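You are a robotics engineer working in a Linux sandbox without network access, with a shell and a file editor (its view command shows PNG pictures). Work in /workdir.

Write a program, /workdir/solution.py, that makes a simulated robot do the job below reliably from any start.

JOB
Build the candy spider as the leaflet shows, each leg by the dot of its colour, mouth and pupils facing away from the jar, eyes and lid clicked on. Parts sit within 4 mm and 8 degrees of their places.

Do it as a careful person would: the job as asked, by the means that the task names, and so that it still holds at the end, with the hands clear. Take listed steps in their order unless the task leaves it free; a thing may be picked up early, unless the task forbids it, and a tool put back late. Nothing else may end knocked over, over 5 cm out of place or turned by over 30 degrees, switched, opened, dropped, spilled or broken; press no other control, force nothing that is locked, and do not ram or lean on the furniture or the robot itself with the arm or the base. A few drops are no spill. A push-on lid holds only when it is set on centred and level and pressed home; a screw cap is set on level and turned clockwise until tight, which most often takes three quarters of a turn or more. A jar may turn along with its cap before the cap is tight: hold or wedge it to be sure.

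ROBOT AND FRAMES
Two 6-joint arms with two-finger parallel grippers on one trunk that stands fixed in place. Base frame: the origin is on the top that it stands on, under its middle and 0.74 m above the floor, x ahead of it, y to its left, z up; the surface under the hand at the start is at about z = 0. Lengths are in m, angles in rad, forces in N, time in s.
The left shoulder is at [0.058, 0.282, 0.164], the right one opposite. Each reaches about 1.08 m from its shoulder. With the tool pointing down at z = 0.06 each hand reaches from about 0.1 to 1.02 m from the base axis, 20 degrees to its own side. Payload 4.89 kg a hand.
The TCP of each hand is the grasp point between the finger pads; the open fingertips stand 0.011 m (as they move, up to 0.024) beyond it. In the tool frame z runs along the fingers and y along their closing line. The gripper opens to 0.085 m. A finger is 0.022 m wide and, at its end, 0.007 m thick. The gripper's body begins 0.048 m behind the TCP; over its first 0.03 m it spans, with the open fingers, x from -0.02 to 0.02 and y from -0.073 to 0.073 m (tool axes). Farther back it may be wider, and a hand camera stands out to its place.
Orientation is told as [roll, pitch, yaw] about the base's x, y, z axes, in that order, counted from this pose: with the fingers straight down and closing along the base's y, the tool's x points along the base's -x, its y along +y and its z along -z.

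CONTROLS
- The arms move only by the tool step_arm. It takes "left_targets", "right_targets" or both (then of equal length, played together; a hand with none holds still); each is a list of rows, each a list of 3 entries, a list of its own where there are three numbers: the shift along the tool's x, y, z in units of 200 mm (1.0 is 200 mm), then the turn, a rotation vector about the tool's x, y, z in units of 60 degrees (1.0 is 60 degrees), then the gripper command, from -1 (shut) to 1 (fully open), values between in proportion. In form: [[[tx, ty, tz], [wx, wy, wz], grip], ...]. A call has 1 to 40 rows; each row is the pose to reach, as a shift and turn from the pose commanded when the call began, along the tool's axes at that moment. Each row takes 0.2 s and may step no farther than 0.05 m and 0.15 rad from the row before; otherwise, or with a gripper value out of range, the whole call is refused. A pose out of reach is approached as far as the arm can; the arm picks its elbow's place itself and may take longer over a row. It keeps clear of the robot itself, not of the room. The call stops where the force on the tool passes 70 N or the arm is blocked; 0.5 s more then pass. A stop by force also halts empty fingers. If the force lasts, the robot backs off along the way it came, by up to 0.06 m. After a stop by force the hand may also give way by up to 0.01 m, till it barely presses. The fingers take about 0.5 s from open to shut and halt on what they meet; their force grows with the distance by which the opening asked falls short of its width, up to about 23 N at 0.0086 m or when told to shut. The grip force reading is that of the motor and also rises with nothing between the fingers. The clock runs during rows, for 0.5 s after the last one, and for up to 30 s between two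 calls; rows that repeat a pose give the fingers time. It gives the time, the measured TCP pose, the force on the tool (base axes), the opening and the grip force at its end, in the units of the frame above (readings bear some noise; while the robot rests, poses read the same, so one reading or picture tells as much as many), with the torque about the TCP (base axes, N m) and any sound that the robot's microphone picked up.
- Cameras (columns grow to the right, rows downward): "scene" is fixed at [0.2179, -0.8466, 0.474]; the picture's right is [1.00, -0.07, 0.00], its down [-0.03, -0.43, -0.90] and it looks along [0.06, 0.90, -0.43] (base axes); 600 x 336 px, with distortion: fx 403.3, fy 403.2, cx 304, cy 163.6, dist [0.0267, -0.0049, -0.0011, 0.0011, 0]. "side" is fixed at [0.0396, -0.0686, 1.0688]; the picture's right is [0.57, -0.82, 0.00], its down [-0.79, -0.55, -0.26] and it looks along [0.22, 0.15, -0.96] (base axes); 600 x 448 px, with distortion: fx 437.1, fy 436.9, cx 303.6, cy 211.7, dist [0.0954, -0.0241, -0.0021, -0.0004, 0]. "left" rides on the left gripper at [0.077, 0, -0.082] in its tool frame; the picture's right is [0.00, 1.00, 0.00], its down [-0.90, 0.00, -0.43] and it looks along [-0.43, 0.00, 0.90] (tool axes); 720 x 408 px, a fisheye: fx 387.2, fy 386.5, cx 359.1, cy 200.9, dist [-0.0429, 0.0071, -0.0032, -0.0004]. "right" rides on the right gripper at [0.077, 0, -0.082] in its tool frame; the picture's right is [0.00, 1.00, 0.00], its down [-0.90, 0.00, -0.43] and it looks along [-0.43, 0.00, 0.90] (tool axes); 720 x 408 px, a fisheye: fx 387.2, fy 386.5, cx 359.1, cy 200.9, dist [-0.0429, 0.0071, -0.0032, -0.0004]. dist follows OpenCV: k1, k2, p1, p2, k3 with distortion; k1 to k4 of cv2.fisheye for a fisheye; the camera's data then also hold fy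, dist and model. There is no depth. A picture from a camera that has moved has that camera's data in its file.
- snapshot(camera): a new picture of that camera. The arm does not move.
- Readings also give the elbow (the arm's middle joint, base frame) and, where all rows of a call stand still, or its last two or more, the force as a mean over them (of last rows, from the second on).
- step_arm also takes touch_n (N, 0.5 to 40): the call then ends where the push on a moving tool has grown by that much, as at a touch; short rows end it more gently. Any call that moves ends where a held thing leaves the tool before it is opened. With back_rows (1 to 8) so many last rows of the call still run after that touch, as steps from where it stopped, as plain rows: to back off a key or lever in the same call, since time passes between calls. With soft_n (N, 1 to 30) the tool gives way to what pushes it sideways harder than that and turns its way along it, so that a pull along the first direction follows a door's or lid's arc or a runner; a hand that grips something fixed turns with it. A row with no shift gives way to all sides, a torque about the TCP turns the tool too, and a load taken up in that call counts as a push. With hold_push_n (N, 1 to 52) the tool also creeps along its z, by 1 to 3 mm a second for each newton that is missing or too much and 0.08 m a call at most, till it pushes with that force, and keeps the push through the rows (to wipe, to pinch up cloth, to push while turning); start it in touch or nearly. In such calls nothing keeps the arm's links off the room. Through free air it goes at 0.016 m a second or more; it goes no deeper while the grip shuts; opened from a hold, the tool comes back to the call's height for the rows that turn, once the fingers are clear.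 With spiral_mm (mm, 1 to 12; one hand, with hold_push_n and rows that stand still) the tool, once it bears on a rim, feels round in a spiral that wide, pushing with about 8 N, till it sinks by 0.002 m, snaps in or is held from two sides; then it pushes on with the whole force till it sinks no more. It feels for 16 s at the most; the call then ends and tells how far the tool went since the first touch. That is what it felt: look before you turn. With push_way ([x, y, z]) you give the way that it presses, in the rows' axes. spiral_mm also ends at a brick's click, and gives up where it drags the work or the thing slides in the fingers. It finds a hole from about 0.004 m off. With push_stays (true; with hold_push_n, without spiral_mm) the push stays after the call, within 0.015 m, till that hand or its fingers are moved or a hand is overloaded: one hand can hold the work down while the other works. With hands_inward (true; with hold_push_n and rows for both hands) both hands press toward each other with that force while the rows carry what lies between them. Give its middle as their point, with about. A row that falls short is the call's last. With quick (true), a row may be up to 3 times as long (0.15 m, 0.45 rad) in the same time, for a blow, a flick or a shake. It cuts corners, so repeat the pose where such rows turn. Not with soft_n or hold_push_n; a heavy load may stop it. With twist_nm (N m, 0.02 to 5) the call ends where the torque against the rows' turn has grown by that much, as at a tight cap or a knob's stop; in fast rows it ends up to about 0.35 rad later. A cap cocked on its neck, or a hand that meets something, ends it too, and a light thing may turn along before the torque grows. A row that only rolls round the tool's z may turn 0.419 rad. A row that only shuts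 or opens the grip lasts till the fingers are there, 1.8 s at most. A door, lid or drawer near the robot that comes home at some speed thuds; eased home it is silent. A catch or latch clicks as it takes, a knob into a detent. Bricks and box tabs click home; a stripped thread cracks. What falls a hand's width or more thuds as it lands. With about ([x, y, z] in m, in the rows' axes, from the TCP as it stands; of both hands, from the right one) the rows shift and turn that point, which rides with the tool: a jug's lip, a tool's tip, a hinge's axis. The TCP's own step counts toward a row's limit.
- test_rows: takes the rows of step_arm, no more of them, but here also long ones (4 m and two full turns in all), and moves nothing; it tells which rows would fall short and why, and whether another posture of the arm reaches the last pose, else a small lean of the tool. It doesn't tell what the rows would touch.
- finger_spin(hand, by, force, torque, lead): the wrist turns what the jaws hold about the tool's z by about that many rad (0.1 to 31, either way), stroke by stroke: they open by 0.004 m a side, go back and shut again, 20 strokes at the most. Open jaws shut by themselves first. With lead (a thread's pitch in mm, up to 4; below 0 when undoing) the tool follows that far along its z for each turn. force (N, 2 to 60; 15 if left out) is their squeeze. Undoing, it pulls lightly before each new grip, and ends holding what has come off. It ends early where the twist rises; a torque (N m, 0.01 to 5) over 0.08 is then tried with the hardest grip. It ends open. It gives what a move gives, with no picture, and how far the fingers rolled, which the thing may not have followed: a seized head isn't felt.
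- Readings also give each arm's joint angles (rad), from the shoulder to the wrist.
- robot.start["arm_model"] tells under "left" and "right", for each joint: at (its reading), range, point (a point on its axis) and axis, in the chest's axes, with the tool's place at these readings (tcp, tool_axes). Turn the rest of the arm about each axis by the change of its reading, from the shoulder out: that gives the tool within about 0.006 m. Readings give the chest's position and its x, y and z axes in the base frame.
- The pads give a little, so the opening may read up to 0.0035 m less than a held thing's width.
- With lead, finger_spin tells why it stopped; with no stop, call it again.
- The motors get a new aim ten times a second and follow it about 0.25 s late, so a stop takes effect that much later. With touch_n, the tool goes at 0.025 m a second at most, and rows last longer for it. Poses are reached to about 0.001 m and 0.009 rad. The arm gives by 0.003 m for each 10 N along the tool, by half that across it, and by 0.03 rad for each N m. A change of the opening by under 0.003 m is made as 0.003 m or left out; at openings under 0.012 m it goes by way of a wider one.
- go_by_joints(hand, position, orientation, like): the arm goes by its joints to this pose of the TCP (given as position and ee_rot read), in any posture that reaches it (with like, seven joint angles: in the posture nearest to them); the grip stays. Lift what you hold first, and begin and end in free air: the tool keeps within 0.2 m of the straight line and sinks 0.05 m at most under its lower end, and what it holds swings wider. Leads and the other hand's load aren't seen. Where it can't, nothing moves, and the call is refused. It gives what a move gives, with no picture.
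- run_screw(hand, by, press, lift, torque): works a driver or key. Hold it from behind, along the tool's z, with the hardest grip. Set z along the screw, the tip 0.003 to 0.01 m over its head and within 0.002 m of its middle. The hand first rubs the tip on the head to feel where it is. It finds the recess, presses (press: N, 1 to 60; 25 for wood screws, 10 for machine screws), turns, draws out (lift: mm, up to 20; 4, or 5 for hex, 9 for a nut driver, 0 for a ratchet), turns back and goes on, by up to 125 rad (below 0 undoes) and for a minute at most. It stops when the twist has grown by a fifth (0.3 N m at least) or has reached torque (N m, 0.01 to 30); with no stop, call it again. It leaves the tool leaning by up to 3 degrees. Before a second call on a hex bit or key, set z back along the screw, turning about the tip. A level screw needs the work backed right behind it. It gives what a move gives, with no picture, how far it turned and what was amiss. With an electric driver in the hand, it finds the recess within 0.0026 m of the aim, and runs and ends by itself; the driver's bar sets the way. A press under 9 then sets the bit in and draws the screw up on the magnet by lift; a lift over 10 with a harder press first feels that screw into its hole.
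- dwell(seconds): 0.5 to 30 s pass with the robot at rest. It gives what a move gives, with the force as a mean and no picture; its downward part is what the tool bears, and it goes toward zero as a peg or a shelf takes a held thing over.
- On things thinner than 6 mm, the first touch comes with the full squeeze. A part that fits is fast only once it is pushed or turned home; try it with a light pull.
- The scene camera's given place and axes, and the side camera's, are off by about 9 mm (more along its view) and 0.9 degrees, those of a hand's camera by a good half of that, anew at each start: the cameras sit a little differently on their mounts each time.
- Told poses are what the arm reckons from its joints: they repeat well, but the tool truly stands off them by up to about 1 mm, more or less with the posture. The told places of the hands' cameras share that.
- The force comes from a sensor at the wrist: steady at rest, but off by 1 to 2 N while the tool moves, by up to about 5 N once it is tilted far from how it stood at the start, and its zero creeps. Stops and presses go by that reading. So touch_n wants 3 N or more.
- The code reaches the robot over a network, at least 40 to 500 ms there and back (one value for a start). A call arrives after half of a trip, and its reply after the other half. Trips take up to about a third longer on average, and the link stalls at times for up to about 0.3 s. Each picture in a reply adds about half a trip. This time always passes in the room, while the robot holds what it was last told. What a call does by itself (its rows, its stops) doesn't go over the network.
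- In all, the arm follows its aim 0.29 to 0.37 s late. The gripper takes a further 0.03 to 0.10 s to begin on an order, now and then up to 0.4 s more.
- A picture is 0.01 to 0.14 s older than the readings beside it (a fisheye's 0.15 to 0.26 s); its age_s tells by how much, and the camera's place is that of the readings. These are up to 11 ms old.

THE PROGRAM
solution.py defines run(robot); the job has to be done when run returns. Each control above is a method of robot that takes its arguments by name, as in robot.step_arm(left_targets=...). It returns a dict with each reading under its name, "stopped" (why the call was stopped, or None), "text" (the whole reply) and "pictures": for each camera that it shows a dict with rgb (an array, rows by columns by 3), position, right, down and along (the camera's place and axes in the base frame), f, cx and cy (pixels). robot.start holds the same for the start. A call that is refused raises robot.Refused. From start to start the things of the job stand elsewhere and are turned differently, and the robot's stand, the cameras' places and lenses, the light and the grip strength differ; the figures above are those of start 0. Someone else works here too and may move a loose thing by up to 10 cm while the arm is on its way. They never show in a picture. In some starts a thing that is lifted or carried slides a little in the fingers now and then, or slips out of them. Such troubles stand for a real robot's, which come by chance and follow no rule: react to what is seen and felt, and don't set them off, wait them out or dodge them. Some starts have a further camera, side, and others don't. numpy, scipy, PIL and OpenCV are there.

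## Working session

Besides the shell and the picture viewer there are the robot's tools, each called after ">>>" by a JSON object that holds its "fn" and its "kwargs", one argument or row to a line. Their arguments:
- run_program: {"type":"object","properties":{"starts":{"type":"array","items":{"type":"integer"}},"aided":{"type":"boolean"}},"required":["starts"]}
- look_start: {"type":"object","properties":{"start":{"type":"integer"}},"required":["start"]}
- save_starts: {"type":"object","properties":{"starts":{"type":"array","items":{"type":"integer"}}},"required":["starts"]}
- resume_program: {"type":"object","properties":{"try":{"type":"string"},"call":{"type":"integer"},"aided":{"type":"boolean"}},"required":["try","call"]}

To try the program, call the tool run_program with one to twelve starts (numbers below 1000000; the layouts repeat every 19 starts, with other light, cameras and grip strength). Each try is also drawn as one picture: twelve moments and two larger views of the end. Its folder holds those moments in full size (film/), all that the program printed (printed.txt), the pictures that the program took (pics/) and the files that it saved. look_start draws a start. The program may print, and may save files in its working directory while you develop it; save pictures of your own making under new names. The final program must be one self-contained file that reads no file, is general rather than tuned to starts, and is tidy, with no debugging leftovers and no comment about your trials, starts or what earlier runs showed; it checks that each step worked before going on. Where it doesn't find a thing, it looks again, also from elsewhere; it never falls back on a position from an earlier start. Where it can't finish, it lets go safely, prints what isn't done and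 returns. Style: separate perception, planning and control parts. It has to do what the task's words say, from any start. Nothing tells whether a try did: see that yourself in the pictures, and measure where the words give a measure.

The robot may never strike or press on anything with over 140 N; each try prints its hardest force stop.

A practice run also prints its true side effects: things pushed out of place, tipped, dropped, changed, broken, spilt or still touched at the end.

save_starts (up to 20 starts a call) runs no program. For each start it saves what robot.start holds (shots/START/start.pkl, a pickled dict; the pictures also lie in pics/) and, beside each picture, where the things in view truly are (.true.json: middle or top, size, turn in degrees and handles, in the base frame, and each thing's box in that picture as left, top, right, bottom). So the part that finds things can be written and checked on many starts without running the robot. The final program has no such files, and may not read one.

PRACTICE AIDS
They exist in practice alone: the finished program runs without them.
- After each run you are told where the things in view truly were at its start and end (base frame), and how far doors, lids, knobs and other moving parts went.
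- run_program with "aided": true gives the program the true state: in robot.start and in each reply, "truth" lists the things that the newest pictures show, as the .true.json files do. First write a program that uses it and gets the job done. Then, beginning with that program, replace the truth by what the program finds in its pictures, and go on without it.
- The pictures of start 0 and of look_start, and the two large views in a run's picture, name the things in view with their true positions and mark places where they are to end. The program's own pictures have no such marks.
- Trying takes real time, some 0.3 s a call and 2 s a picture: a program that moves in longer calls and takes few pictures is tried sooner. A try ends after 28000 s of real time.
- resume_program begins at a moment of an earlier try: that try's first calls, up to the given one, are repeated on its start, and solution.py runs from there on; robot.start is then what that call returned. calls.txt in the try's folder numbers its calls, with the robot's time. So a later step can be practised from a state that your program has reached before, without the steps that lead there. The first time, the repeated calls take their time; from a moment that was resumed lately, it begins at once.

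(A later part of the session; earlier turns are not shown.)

View /workdir/v/o.png

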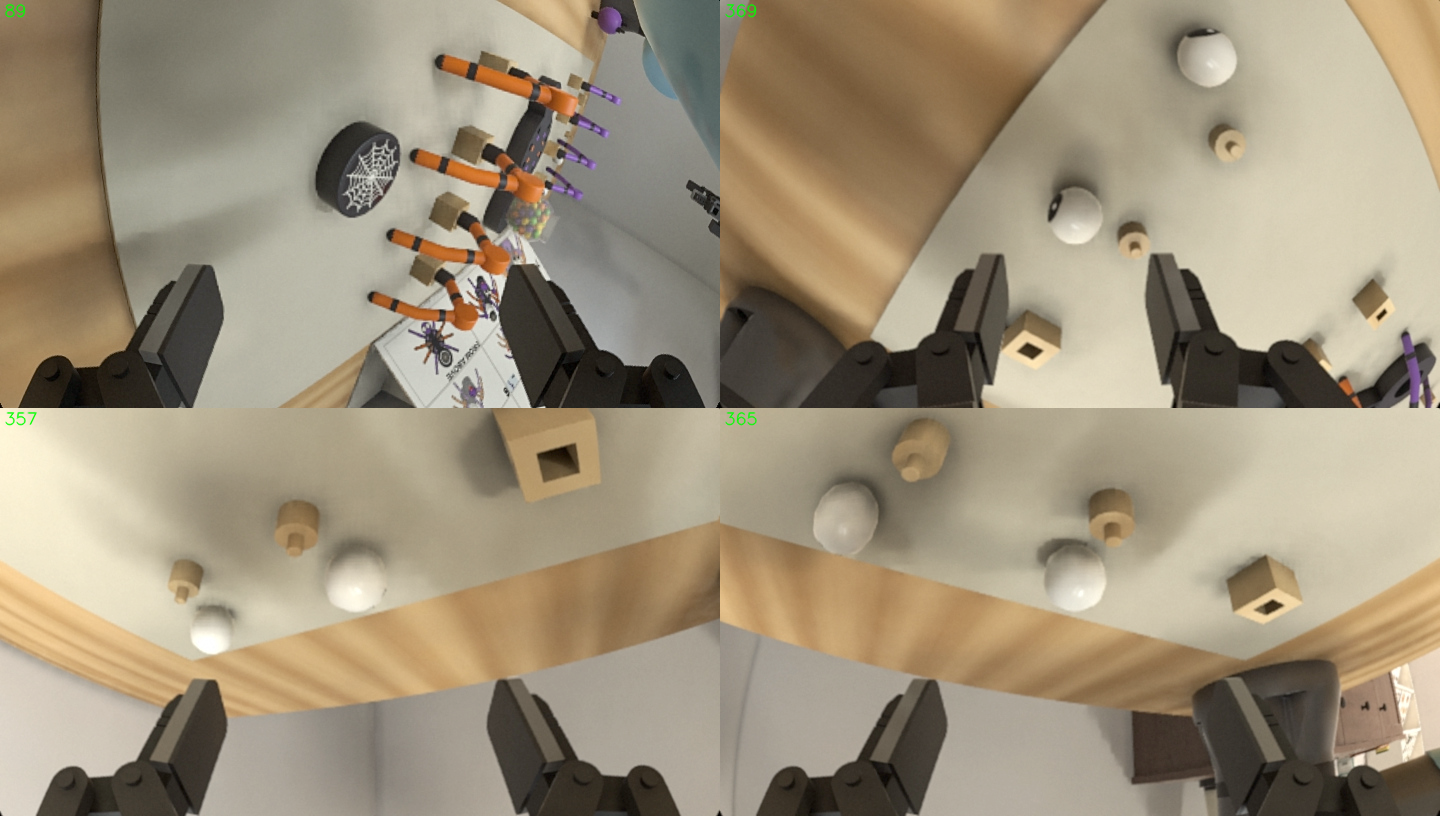

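```bash
cd /workdir && ls && wc -l src/* && cat build.sh && cat src/1_geometry.py
```

```text
build.sh
dev
layouts.txt
pics
py
runs
shots
solution.py
src
start0
v
  107 src/1_geometry.py
  262 src/2_models.py
  584 src/3_perception.py
  431 src/4_planning.py
  153 src/5_control.py
  414 src/6_job.py
 1951 total
#!/bin/bash
# build.sh [extra files]: spider.py is the clean program; solution.py gets the extras appended
cd /workdir; cat src/[0-9]_*.py > dev/spider.py; cat dev/spider.py "$@" > solution.py
"""Build the candy spider: jar, lid, short legs, long legs, head and eyes, in the leaflet's order.

Perception fits solid models of the parts to the hand cameras' pictures. Planning chooses views,
grips and paths that keep clear of the scene and of the robot. Control moves the hands and fits
each part by touch, and the job checks each step before the next.
"""
import functools
import itertools
from dataclasses import dataclass, field, replace

import cv2
import numpy as np
from scipy.optimize import least_squares
from scipy.spatial import ConvexHull, cKDTree
from scipy.spatial.transform import Rotation

# ----------------------------------------------------------------------------------------------
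# Geometry: poses are 4 x 4 matrices, in m and rad
# ----------------------------------------------------------------------------------------------

MM = 0.001
X, Y, Z = np.eye(3)
DOWN = np.diag([-1.0, 1.0, -1.0])


def norm(v):
    return np.linalg.norm(v, axis=-1)


def unit(v):
    return v / (norm(v)[..., None] + 1e-12)


def ramp(values, low, high):
    return np.clip((values - low) / (high - low), 0, 1)


def rot(vector):
    return Rotation.from_rotvec(vector).as_matrix()


def rotvec(matrix):
    return Rotation.from_matrix(matrix).as_rotvec()


def pose(axes=None, place=(0, 0, 0)):
    result = np.eye(4)
    result[:3, 3] = place
    if axes is not None:
        result[:3, :3] = axes
    return result


def inv(frame):
    return pose(frame[:3, :3].T, -frame[:3, :3].T @ frame[:3, 3])


def apply(frame, points):
    return np.asarray(points) @ frame[:3, :3].T + frame[:3, 3]


def shifted(frame, by):
    return pose(frame[:3, :3], frame[:3, 3] + by)


def twist(values):
    return pose(rot(values[3:6]), values[:3])


def untwist(frame):
    return np.r_[frame[:3, 3], rotvec(frame[:3, :3])]


def gap(a, b):
    """Distance and angle between two poses."""
    return norm(a[:3, 3] - b[:3, 3]), norm(rotvec(a[:3, :3].T @ b[:3, :3]))


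def swing(a, b):
    """Rotation vector of the least turn from direction a to direction b."""
    axis = np.cross(a, b)
    return unit(axis) * np.arctan2(norm(axis), a @ b)


def heading(azimuth, tilt=np.pi / 2):
    """Direction that leans from the vertical by tilt, toward azimuth."""
    return np.array([np.cos(azimuth) * np.sin(tilt), np.sin(azimuth) * np.sin(tilt), np.cos(tilt)])


def tilt_of(frame):
    return np.arccos(np.clip(frame[2, 2], -1, 1))


def levelled(frame):
    """The upright pose nearest to frame."""
    return pose(rot(swing(frame[:3, 2], Z)) @ frame[:3, :3], frame[:3, 3])


def circle(count):
    return np.arange(count) * 2 * np.pi / count


def spread_directions(count):
    heights = 1 - (2 * np.arange(count) + 1) / count
    return heading(np.arange(count) * np.pi * (3 - np.sqrt(5)), np.arccos(heights)).T
```

```bash
cd /workdir && cat src/2_models.py
```

```text
# ----------------------------------------------------------------------------------------------
# Models of the kit and the gripper: convex pieces of one colour each, drawn in mm
# ----------------------------------------------------------------------------------------------

DARK, PURPLE, ORANGE, WHITE, GLINT, HOLLOW, WEB, RED, GREEN, CANDY, GLASS, OTHER = range(12)
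SIGHTS = spread_directions(120)
BOARD_TOP = 0.006
BODY_TOP = 0.028


def lathe(profile, at=(0, 0, 0), axis=Z, sides=24):
    """Corners of a solid of revolution, from (radius, height) pairs."""
    points = np.array([r * heading(a) + h * Z for r, h in profile for a in circle(sides)])
    return points @ rot(swing(Z, unit(np.asarray(axis, float)))).T + at


def rod(a, b, radius):
    return lathe([(radius, 0), (radius, norm(b - a))], a, b - a, 12)


def ball(at, radius):
    return spread_directions(30) * radius * 1.03 + at


def box(low, high):
    return np.array(list(itertools.product(*zip(low, high))), float)


class Model:
    """A solid made of convex pieces, given as (corners, colour)."""

    def __init__(self, pieces, is_round=False):
        self.round = is_round
        self.hulls = [ConvexHull(corners * MM) for corners, _ in pieces]
        self.corners = [hull.points[hull.vertices] for hull in self.hulls]
        self.colours = np.array([colour for _, colour in pieces])
        planes = [np.unique(hull.equations.round(6), axis=0) for hull in self.hulls]
        self.planes = np.vstack(planes)
        self.starts = np.cumsum([0] + [len(p) for p in planes[:-1]])
        self.outline = np.vstack(self.corners)
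        self.middle = (self.outline.min(0) + self.outline.max(0)) / 2
        self.radius = norm(self.outline - self.middle).max()

    def depths(self, origin, rays):
        """How far each ray runs to each piece (inf where it misses)."""
        slope = rays @ self.planes[:, :3].T + 1e-12
        reach = -(origin @ self.planes[:, :3].T + self.planes[:, 3]) / slope
        enter = np.maximum.reduceat(np.where(slope < 0, reach, -np.inf), self.starts, axis=1)
        leave = np.minimum.reduceat(np.where(slope > 0, reach, np.inf), self.starts, axis=1)
        return np.where((enter < leave) & (leave > 0), enter, np.inf)

    def scatter(self, index, count):
        """Points spread evenly over one piece, with their normals."""
        hull, random = self.hulls[index], np.random.default_rng(index)
        faces = hull.points[hull.simplices]
        areas = np.cumsum(norm(np.cross(faces[:, 1] - faces[:, 0], faces[:, 2] - faces[:, 0])))
        chosen = np.searchsorted(areas, (np.arange(count) + 0.5) / count * areas[-1])
        mix = random.dirichlet(np.ones(3), count)
        return np.einsum('ij,ijk->ik', mix, faces[chosen]), hull.equations[chosen, :3]

    def skin(self):
        """Surface points, close enough together to stand for the solid in clearance checks."""
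        points = [self.scatter(i, int(hull.area / (4 * MM) ** 2) + 1)[0] for i, hull in enumerate(self.hulls)]
        points = np.vstack(points + self.corners)
        return points[np.unique((points / (3 * MM)).round(), axis=0, return_index=True)[1]]

    def tree(self):
        return cKDTree(self.skin)

    def spots(self):
        """Sample points, their colours, and the area that each shows toward each of SIGHTS."""
        points, colours, shown = [], [], []
        for i in range(len(self.hulls)):
            count = int(np.clip(self.hulls[i].area / (7 * MM) ** 2, 14, 90))
            spots, normals = self.scatter(i, count)
            facing = ramp(SIGHTS @ normals.T, 0.2, 1) * self.hulls[i].area / count
            for row, sight in zip(facing, SIGHTS):
                depths = self.depths(spots + 0.05 * MM * normals, np.tile(sight, (count, 1)))
                row *= np.isinf(depths[:, self.colours != GLASS].min(1))
            keep = facing.any(0)
            points.append(spots[keep])
            colours += [self.colours[i]] * keep.sum()
            shown.append(facing[:, keep])
        return np.vstack(points), np.array(colours), np.hstack(shown)


@dataclass(eq=False)
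class Grip:
    """A way to hold a part: the tool's pose in the part's frame, and how far the part may turn as the pads take it."""
    tool: np.ndarray
    width: float
    cost: float = 0.0
    play: float = 0.008


@dataclass
class Cue:
    """How a part shows from afar: as a round patch of a colour, at some height, within spread of its middle."""
    colour: int
    height: float
    radius: float
    spread: float = 0.012


@dataclass(eq=False)
class Kind:
    """A sort of part. Its z is up and its x to the front (or outward) as it sits in the spider.

    It counts as seen where the share proof of its outline lies on edges. It goes into its seat over
    the length stroke, with a force of push at the most. One that can't stand is lifted by a side
    grip when it lies, and handed over to the other hand.
    """
    name: str
    model: Model
    cue: Cue
    grips: list = field(default_factory=list)
    side_grips: list = field(default_factory=list)
    lies_on: np.ndarray = field(default_factory=lambda: spread_directions(80))
    stands: bool = True
    wobble: float = 0.06
    proof: float = 0.44
    stroke: float = 0.0
    push: float = 7.0
    leeway: float = 0.11
    clicks: bool = False


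def fingertip(opening):
    """How far the fingertips stand beyond the TCP."""
    return np.interp(opening, [0.022, 0.04, 0.06, 0.085], [0.024, 0.0225, 0.019, 0.011])


@functools.lru_cache(None)
def gripper_boxes(opening_mm):
    """Low and high corners of boxes that hold the gripper, in the tool frame."""
    tip, half = fingertip(opening_mm * MM) / MM, opening_mm / 2
    boxes = [[(-20, -43, -100), (20, 43, -48)], [(-38, -38, -160), (38, 38, -100)],
             [(-55, -20, -120), (-30, 20, -83)], [(63, -15, -115), (100, 15, -86)]]
    for x, near, far, back, front in ((11, half, half + 7.5, 40, 0), (8, half, half + 13.5, 40, 6),
                                      (16, half - 2, half + 34, 65, 40), (18, 0, max(half + 34, 66), 105, 62)):
        boxes += [[(-x, near, tip - back), (x, far, tip - front)], [(-x, -far, tip - back), (x, -near, tip - front)]]
    return np.array(boxes) * MM


@functools.lru_cache(None)
def gripper_model(opening_mm, fingers_only=False):
    return Model([(box(low / MM, high / MM), OTHER) for low, high in gripper_boxes(opening_mm)[4 * fingers_only:]])


def grips_about(point, closing, best, width, depths, pitches, **qualities):
    """Grips along one closing line, with the fingers pointing along best or pitched away from it.

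    depths tell how far the fingertips reach past point.
    """
    grips = []
    for pitch, (rank, depth) in itertools.product(np.radians(pitches), enumerate(depths)):
        pointing = rot(closing * pitch) @ best
        tool = pose(np.column_stack([np.cross(closing, pointing), closing, pointing]),
                    np.array(point) * MM - pointing * (fingertip(width * MM) - depth * MM))
        grips.append(Grip(tool, width * MM, abs(pitch) + 0.15 * rank, **qualities))
    return grips


def waist_grips(height, width, depths, **qualities):
    """Grips across the waist of a round part, from every side."""
    return [grip for azimuth in circle(24)
            for grip in grips_about((0, 0, height), heading(azimuth), -Z, width, depths, range(-165, 181, 15), **qualities)]


def make_leg(name, colour, knee, bend, foot):
    joints = [np.array([u, 0.0, z]) for u, z in ((0, 12.5), knee, bend, foot)]
    pieces = [(box((-3.7, -3.7, -14), (3.7, 3.7, 0)), DARK),
              (lathe([(6.3, 0), (6.3, 12), (4.7, 16.7), (1.8, 18.8)], sides=16), DARK),
              (lathe([(10.1, -5.75), (10.7, -5.1), (10.7, 5.1), (10.1, 5.75)], joints[1], Y), colour),
              (ball(joints[2], 4.8), colour), (ball(joints[3], 4.7), colour)]
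    for a, b in zip(joints, joints[1:]):
        pieces += [(rod(a, a + 0.47 * (b - a), 4.8), colour), (rod(a + 0.59 * (b - a), b, 4.8), colour),
                   (rod(a + 0.47 * (b - a), a + 0.59 * (b - a), 5.0), DARK)]
    knee_grips = [grip for side in (Y, -Y)
                  for grip in grips_about(joints[1], side, -Z, 12, [13], [0, -15, 15, -30, 30], play=0.002)]
    side_grips = []
    for a, b, share, width in ((0 * Z, joints[0], 0.4, 13), (*joints[:2], 0.45, 10), (*joints[1:3], 0.75, 10),
                               (*joints[2:], 0.5, 10), (*joints[2:], 0.9, 10)):
        across = np.cross(unit(b - a), Y)
        for closing, side in itertools.product((across, -across), (Y, -Y)):
            for depths, pitches in (([3.5, 2], [0]), ([0], [-20, 20]), ([-3], [-35, 35])):
                side_grips += grips_about(a + share * (b - a), closing, side, width, depths, pitches)
    return Kind(name, Model(pieces), Cue(colour, 0.012, 0.011, 0.04), knee_grips, side_grips, np.array([Y, -Y]),
                stands=False, stroke=0.014, push=6.0)


def make_head():
    skull = [(12, 0), (16.8, 4), (20.5, 9), (23.3, 15), (24, 21), (23.4, 27), (20.7, 33), (15.4, 38), (9, 41.5)]
    pieces = [(lathe(skull, sides=32), PURPLE), (box((-4.8, -4.8, -15), (4.8, 4.8, 0)), DARK)]
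    for side in (-1, 1):
        pieces += [(lathe([(5.25, 34), (5.25, 44.4)], (3, 12.7 * side, 0), sides=16), DARK),
                   (lathe([(2.8, 44.4), (2.8, 51.3), (2, 52.4)], (3, 12.7 * side, 0), sides=12), DARK)]
    for azimuth, height in ((0, 18.1), (-0.57, 20.7), (0.57, 20.7)):
        pieces.append((lathe([(2.8, 23.3), (2.8, 24.2)], Z * height, heading(azimuth), 8), RED))
    return Kind('head', Model(pieces), Cue(PURPLE, 0.03, 0.024), waist_grips(21, 48, [13, 8], play=0.015),
                wobble=0.5, stroke=0.015, push=10.0)


def make_eye():
    globe = [(6, 0), (9.2, 3.2), (10.9, 7.5), (11.1, 11), (10.5, 14.5), (9, 18), (5.6, 20.7), (0, 22)]
    pieces = [(np.minimum(lathe(globe), (9.3, 99, 99)), WHITE),
              (lathe([(6.5, 9.2), (3.9, 10.85), (0, 11.2)], Z * 11.5, X, 16), DARK),
              (lathe([(1.5, 10.5), (1.5, 11.25)], (0, -1.9, 13.4), X, 10), GLINT),
              (lathe([(3.9, -0.1), (3.9, 1)], sides=16), HOLLOW)]
    return Kind('eye', Model(pieces), Cue(WHITE, 0.015, 0.011), waist_grips(11, 22, [6.5, 3]),
                wobble=0.5, stroke=0.008, leeway=0.08, clicks=True)


def make_jar():
    globe = [(20.1, 19.5), (26.2, 26), (28.7, 34), (29.9, 43), (29.2, 52), (25.2, 60), (20.2, 66)]
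    pieces = [(lathe([(20, 0), (20, 22)], sides=32), CANDY), (lathe([(21, 64), (19.1, 69), (19.1, 76)], sides=32), GLASS),
              (lathe(globe, sides=32), CANDY)]
    return Kind('jar', Model(pieces, True), Cue(GREEN, 0.04, 0.027), waist_grips(44, 58, [12, 7]),
                lies_on=np.array([heading(azimuth, tilt) for azimuth in circle(8) for tilt in (1.3, 1.85)]),
                proof=0.36, stroke=0.016)


def make_lid():
    pieces = [(lathe([(22.7, 0), (22.7, 14.3), (22, 15)], sides=32), DARK), (lathe([(18.5, 14), (18.5, 15.1)]), WEB)]
    return Kind('lid', Model(pieces, True), Cue(DARK, 0.012, 0.023), waist_grips(8, 46, [5, 2.5, 0.5]), stroke=0.009, clicks=True)


LEG_PLACES = [(np.radians(angle), ORANGE if abs(abs(angle) - 90) < 30 else PURPLE)
              for angle in (-73, -107, 73, 107, 39, -39, 141, -141)]


def make_body():
    pieces = [(lathe([(radius, -22), (radius, 0)], (x, 0, 0), sides=48), DARK)
              for x, radius in ((0, 50.7), (78, 39.7), (-62, 26.7))]
    pieces += [(lathe([(3.5, -1), (3.5, 0.1)], 25.5 * heading(azimuth), sides=16), colour)
               for azimuth, colour in LEG_PLACES]
    return Kind('body', Model(pieces), Cue(DARK, BODY_TOP, 0.06))


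LEG_STANDS = [pose(rot(Z * np.sign(y) * np.pi / 2), np.array([x, y, 26]) * MM) for y in (-185, 185) for x in (-90, -30, 30, 90)]


def make_fixtures():
    """The stands and the leaflet, about the middle of the leg stands on the table's top."""
    stands = [box((-10, -10, -20), (10, 10, 0)) + stand[:3, 3] / MM for stand in LEG_STANDS]
    stands += [box((-68, 343, 6), (-44, 367, 26))]
    stands += [lathe([(6.5, 6), (6.5, 22), (3, 30)], (x, 355, 0), sides=12) for x in (17, 72)]
    leaflet = np.array([(x, y, z) for x, z in ((190, 0), (384, 268), (400, 0)) for y in (-260, 290)], float)
    return [Model([(corners, OTHER)]) for corners in stands], Model([(leaflet, OTHER)])


BODY, JAR, LID, HEAD, EYE = make_body(), make_jar(), make_lid(), make_head(), make_eye()
LEGS = {ORANGE: make_leg('orange leg', ORANGE, (28, 46.6), (56, 17.9), (70, -16.3)),
        PURPLE: make_leg('purple leg', PURPLE, (36, 59.6), (72, 22.3), (90, -16.3))}
PARTS = [JAR, LID, HEAD, EYE, *LEGS.values()]
GLOBE = Model([(spread_directions(150) * 11.6, WHITE)])
STANDS, LEAFLET = make_fixtures()
```

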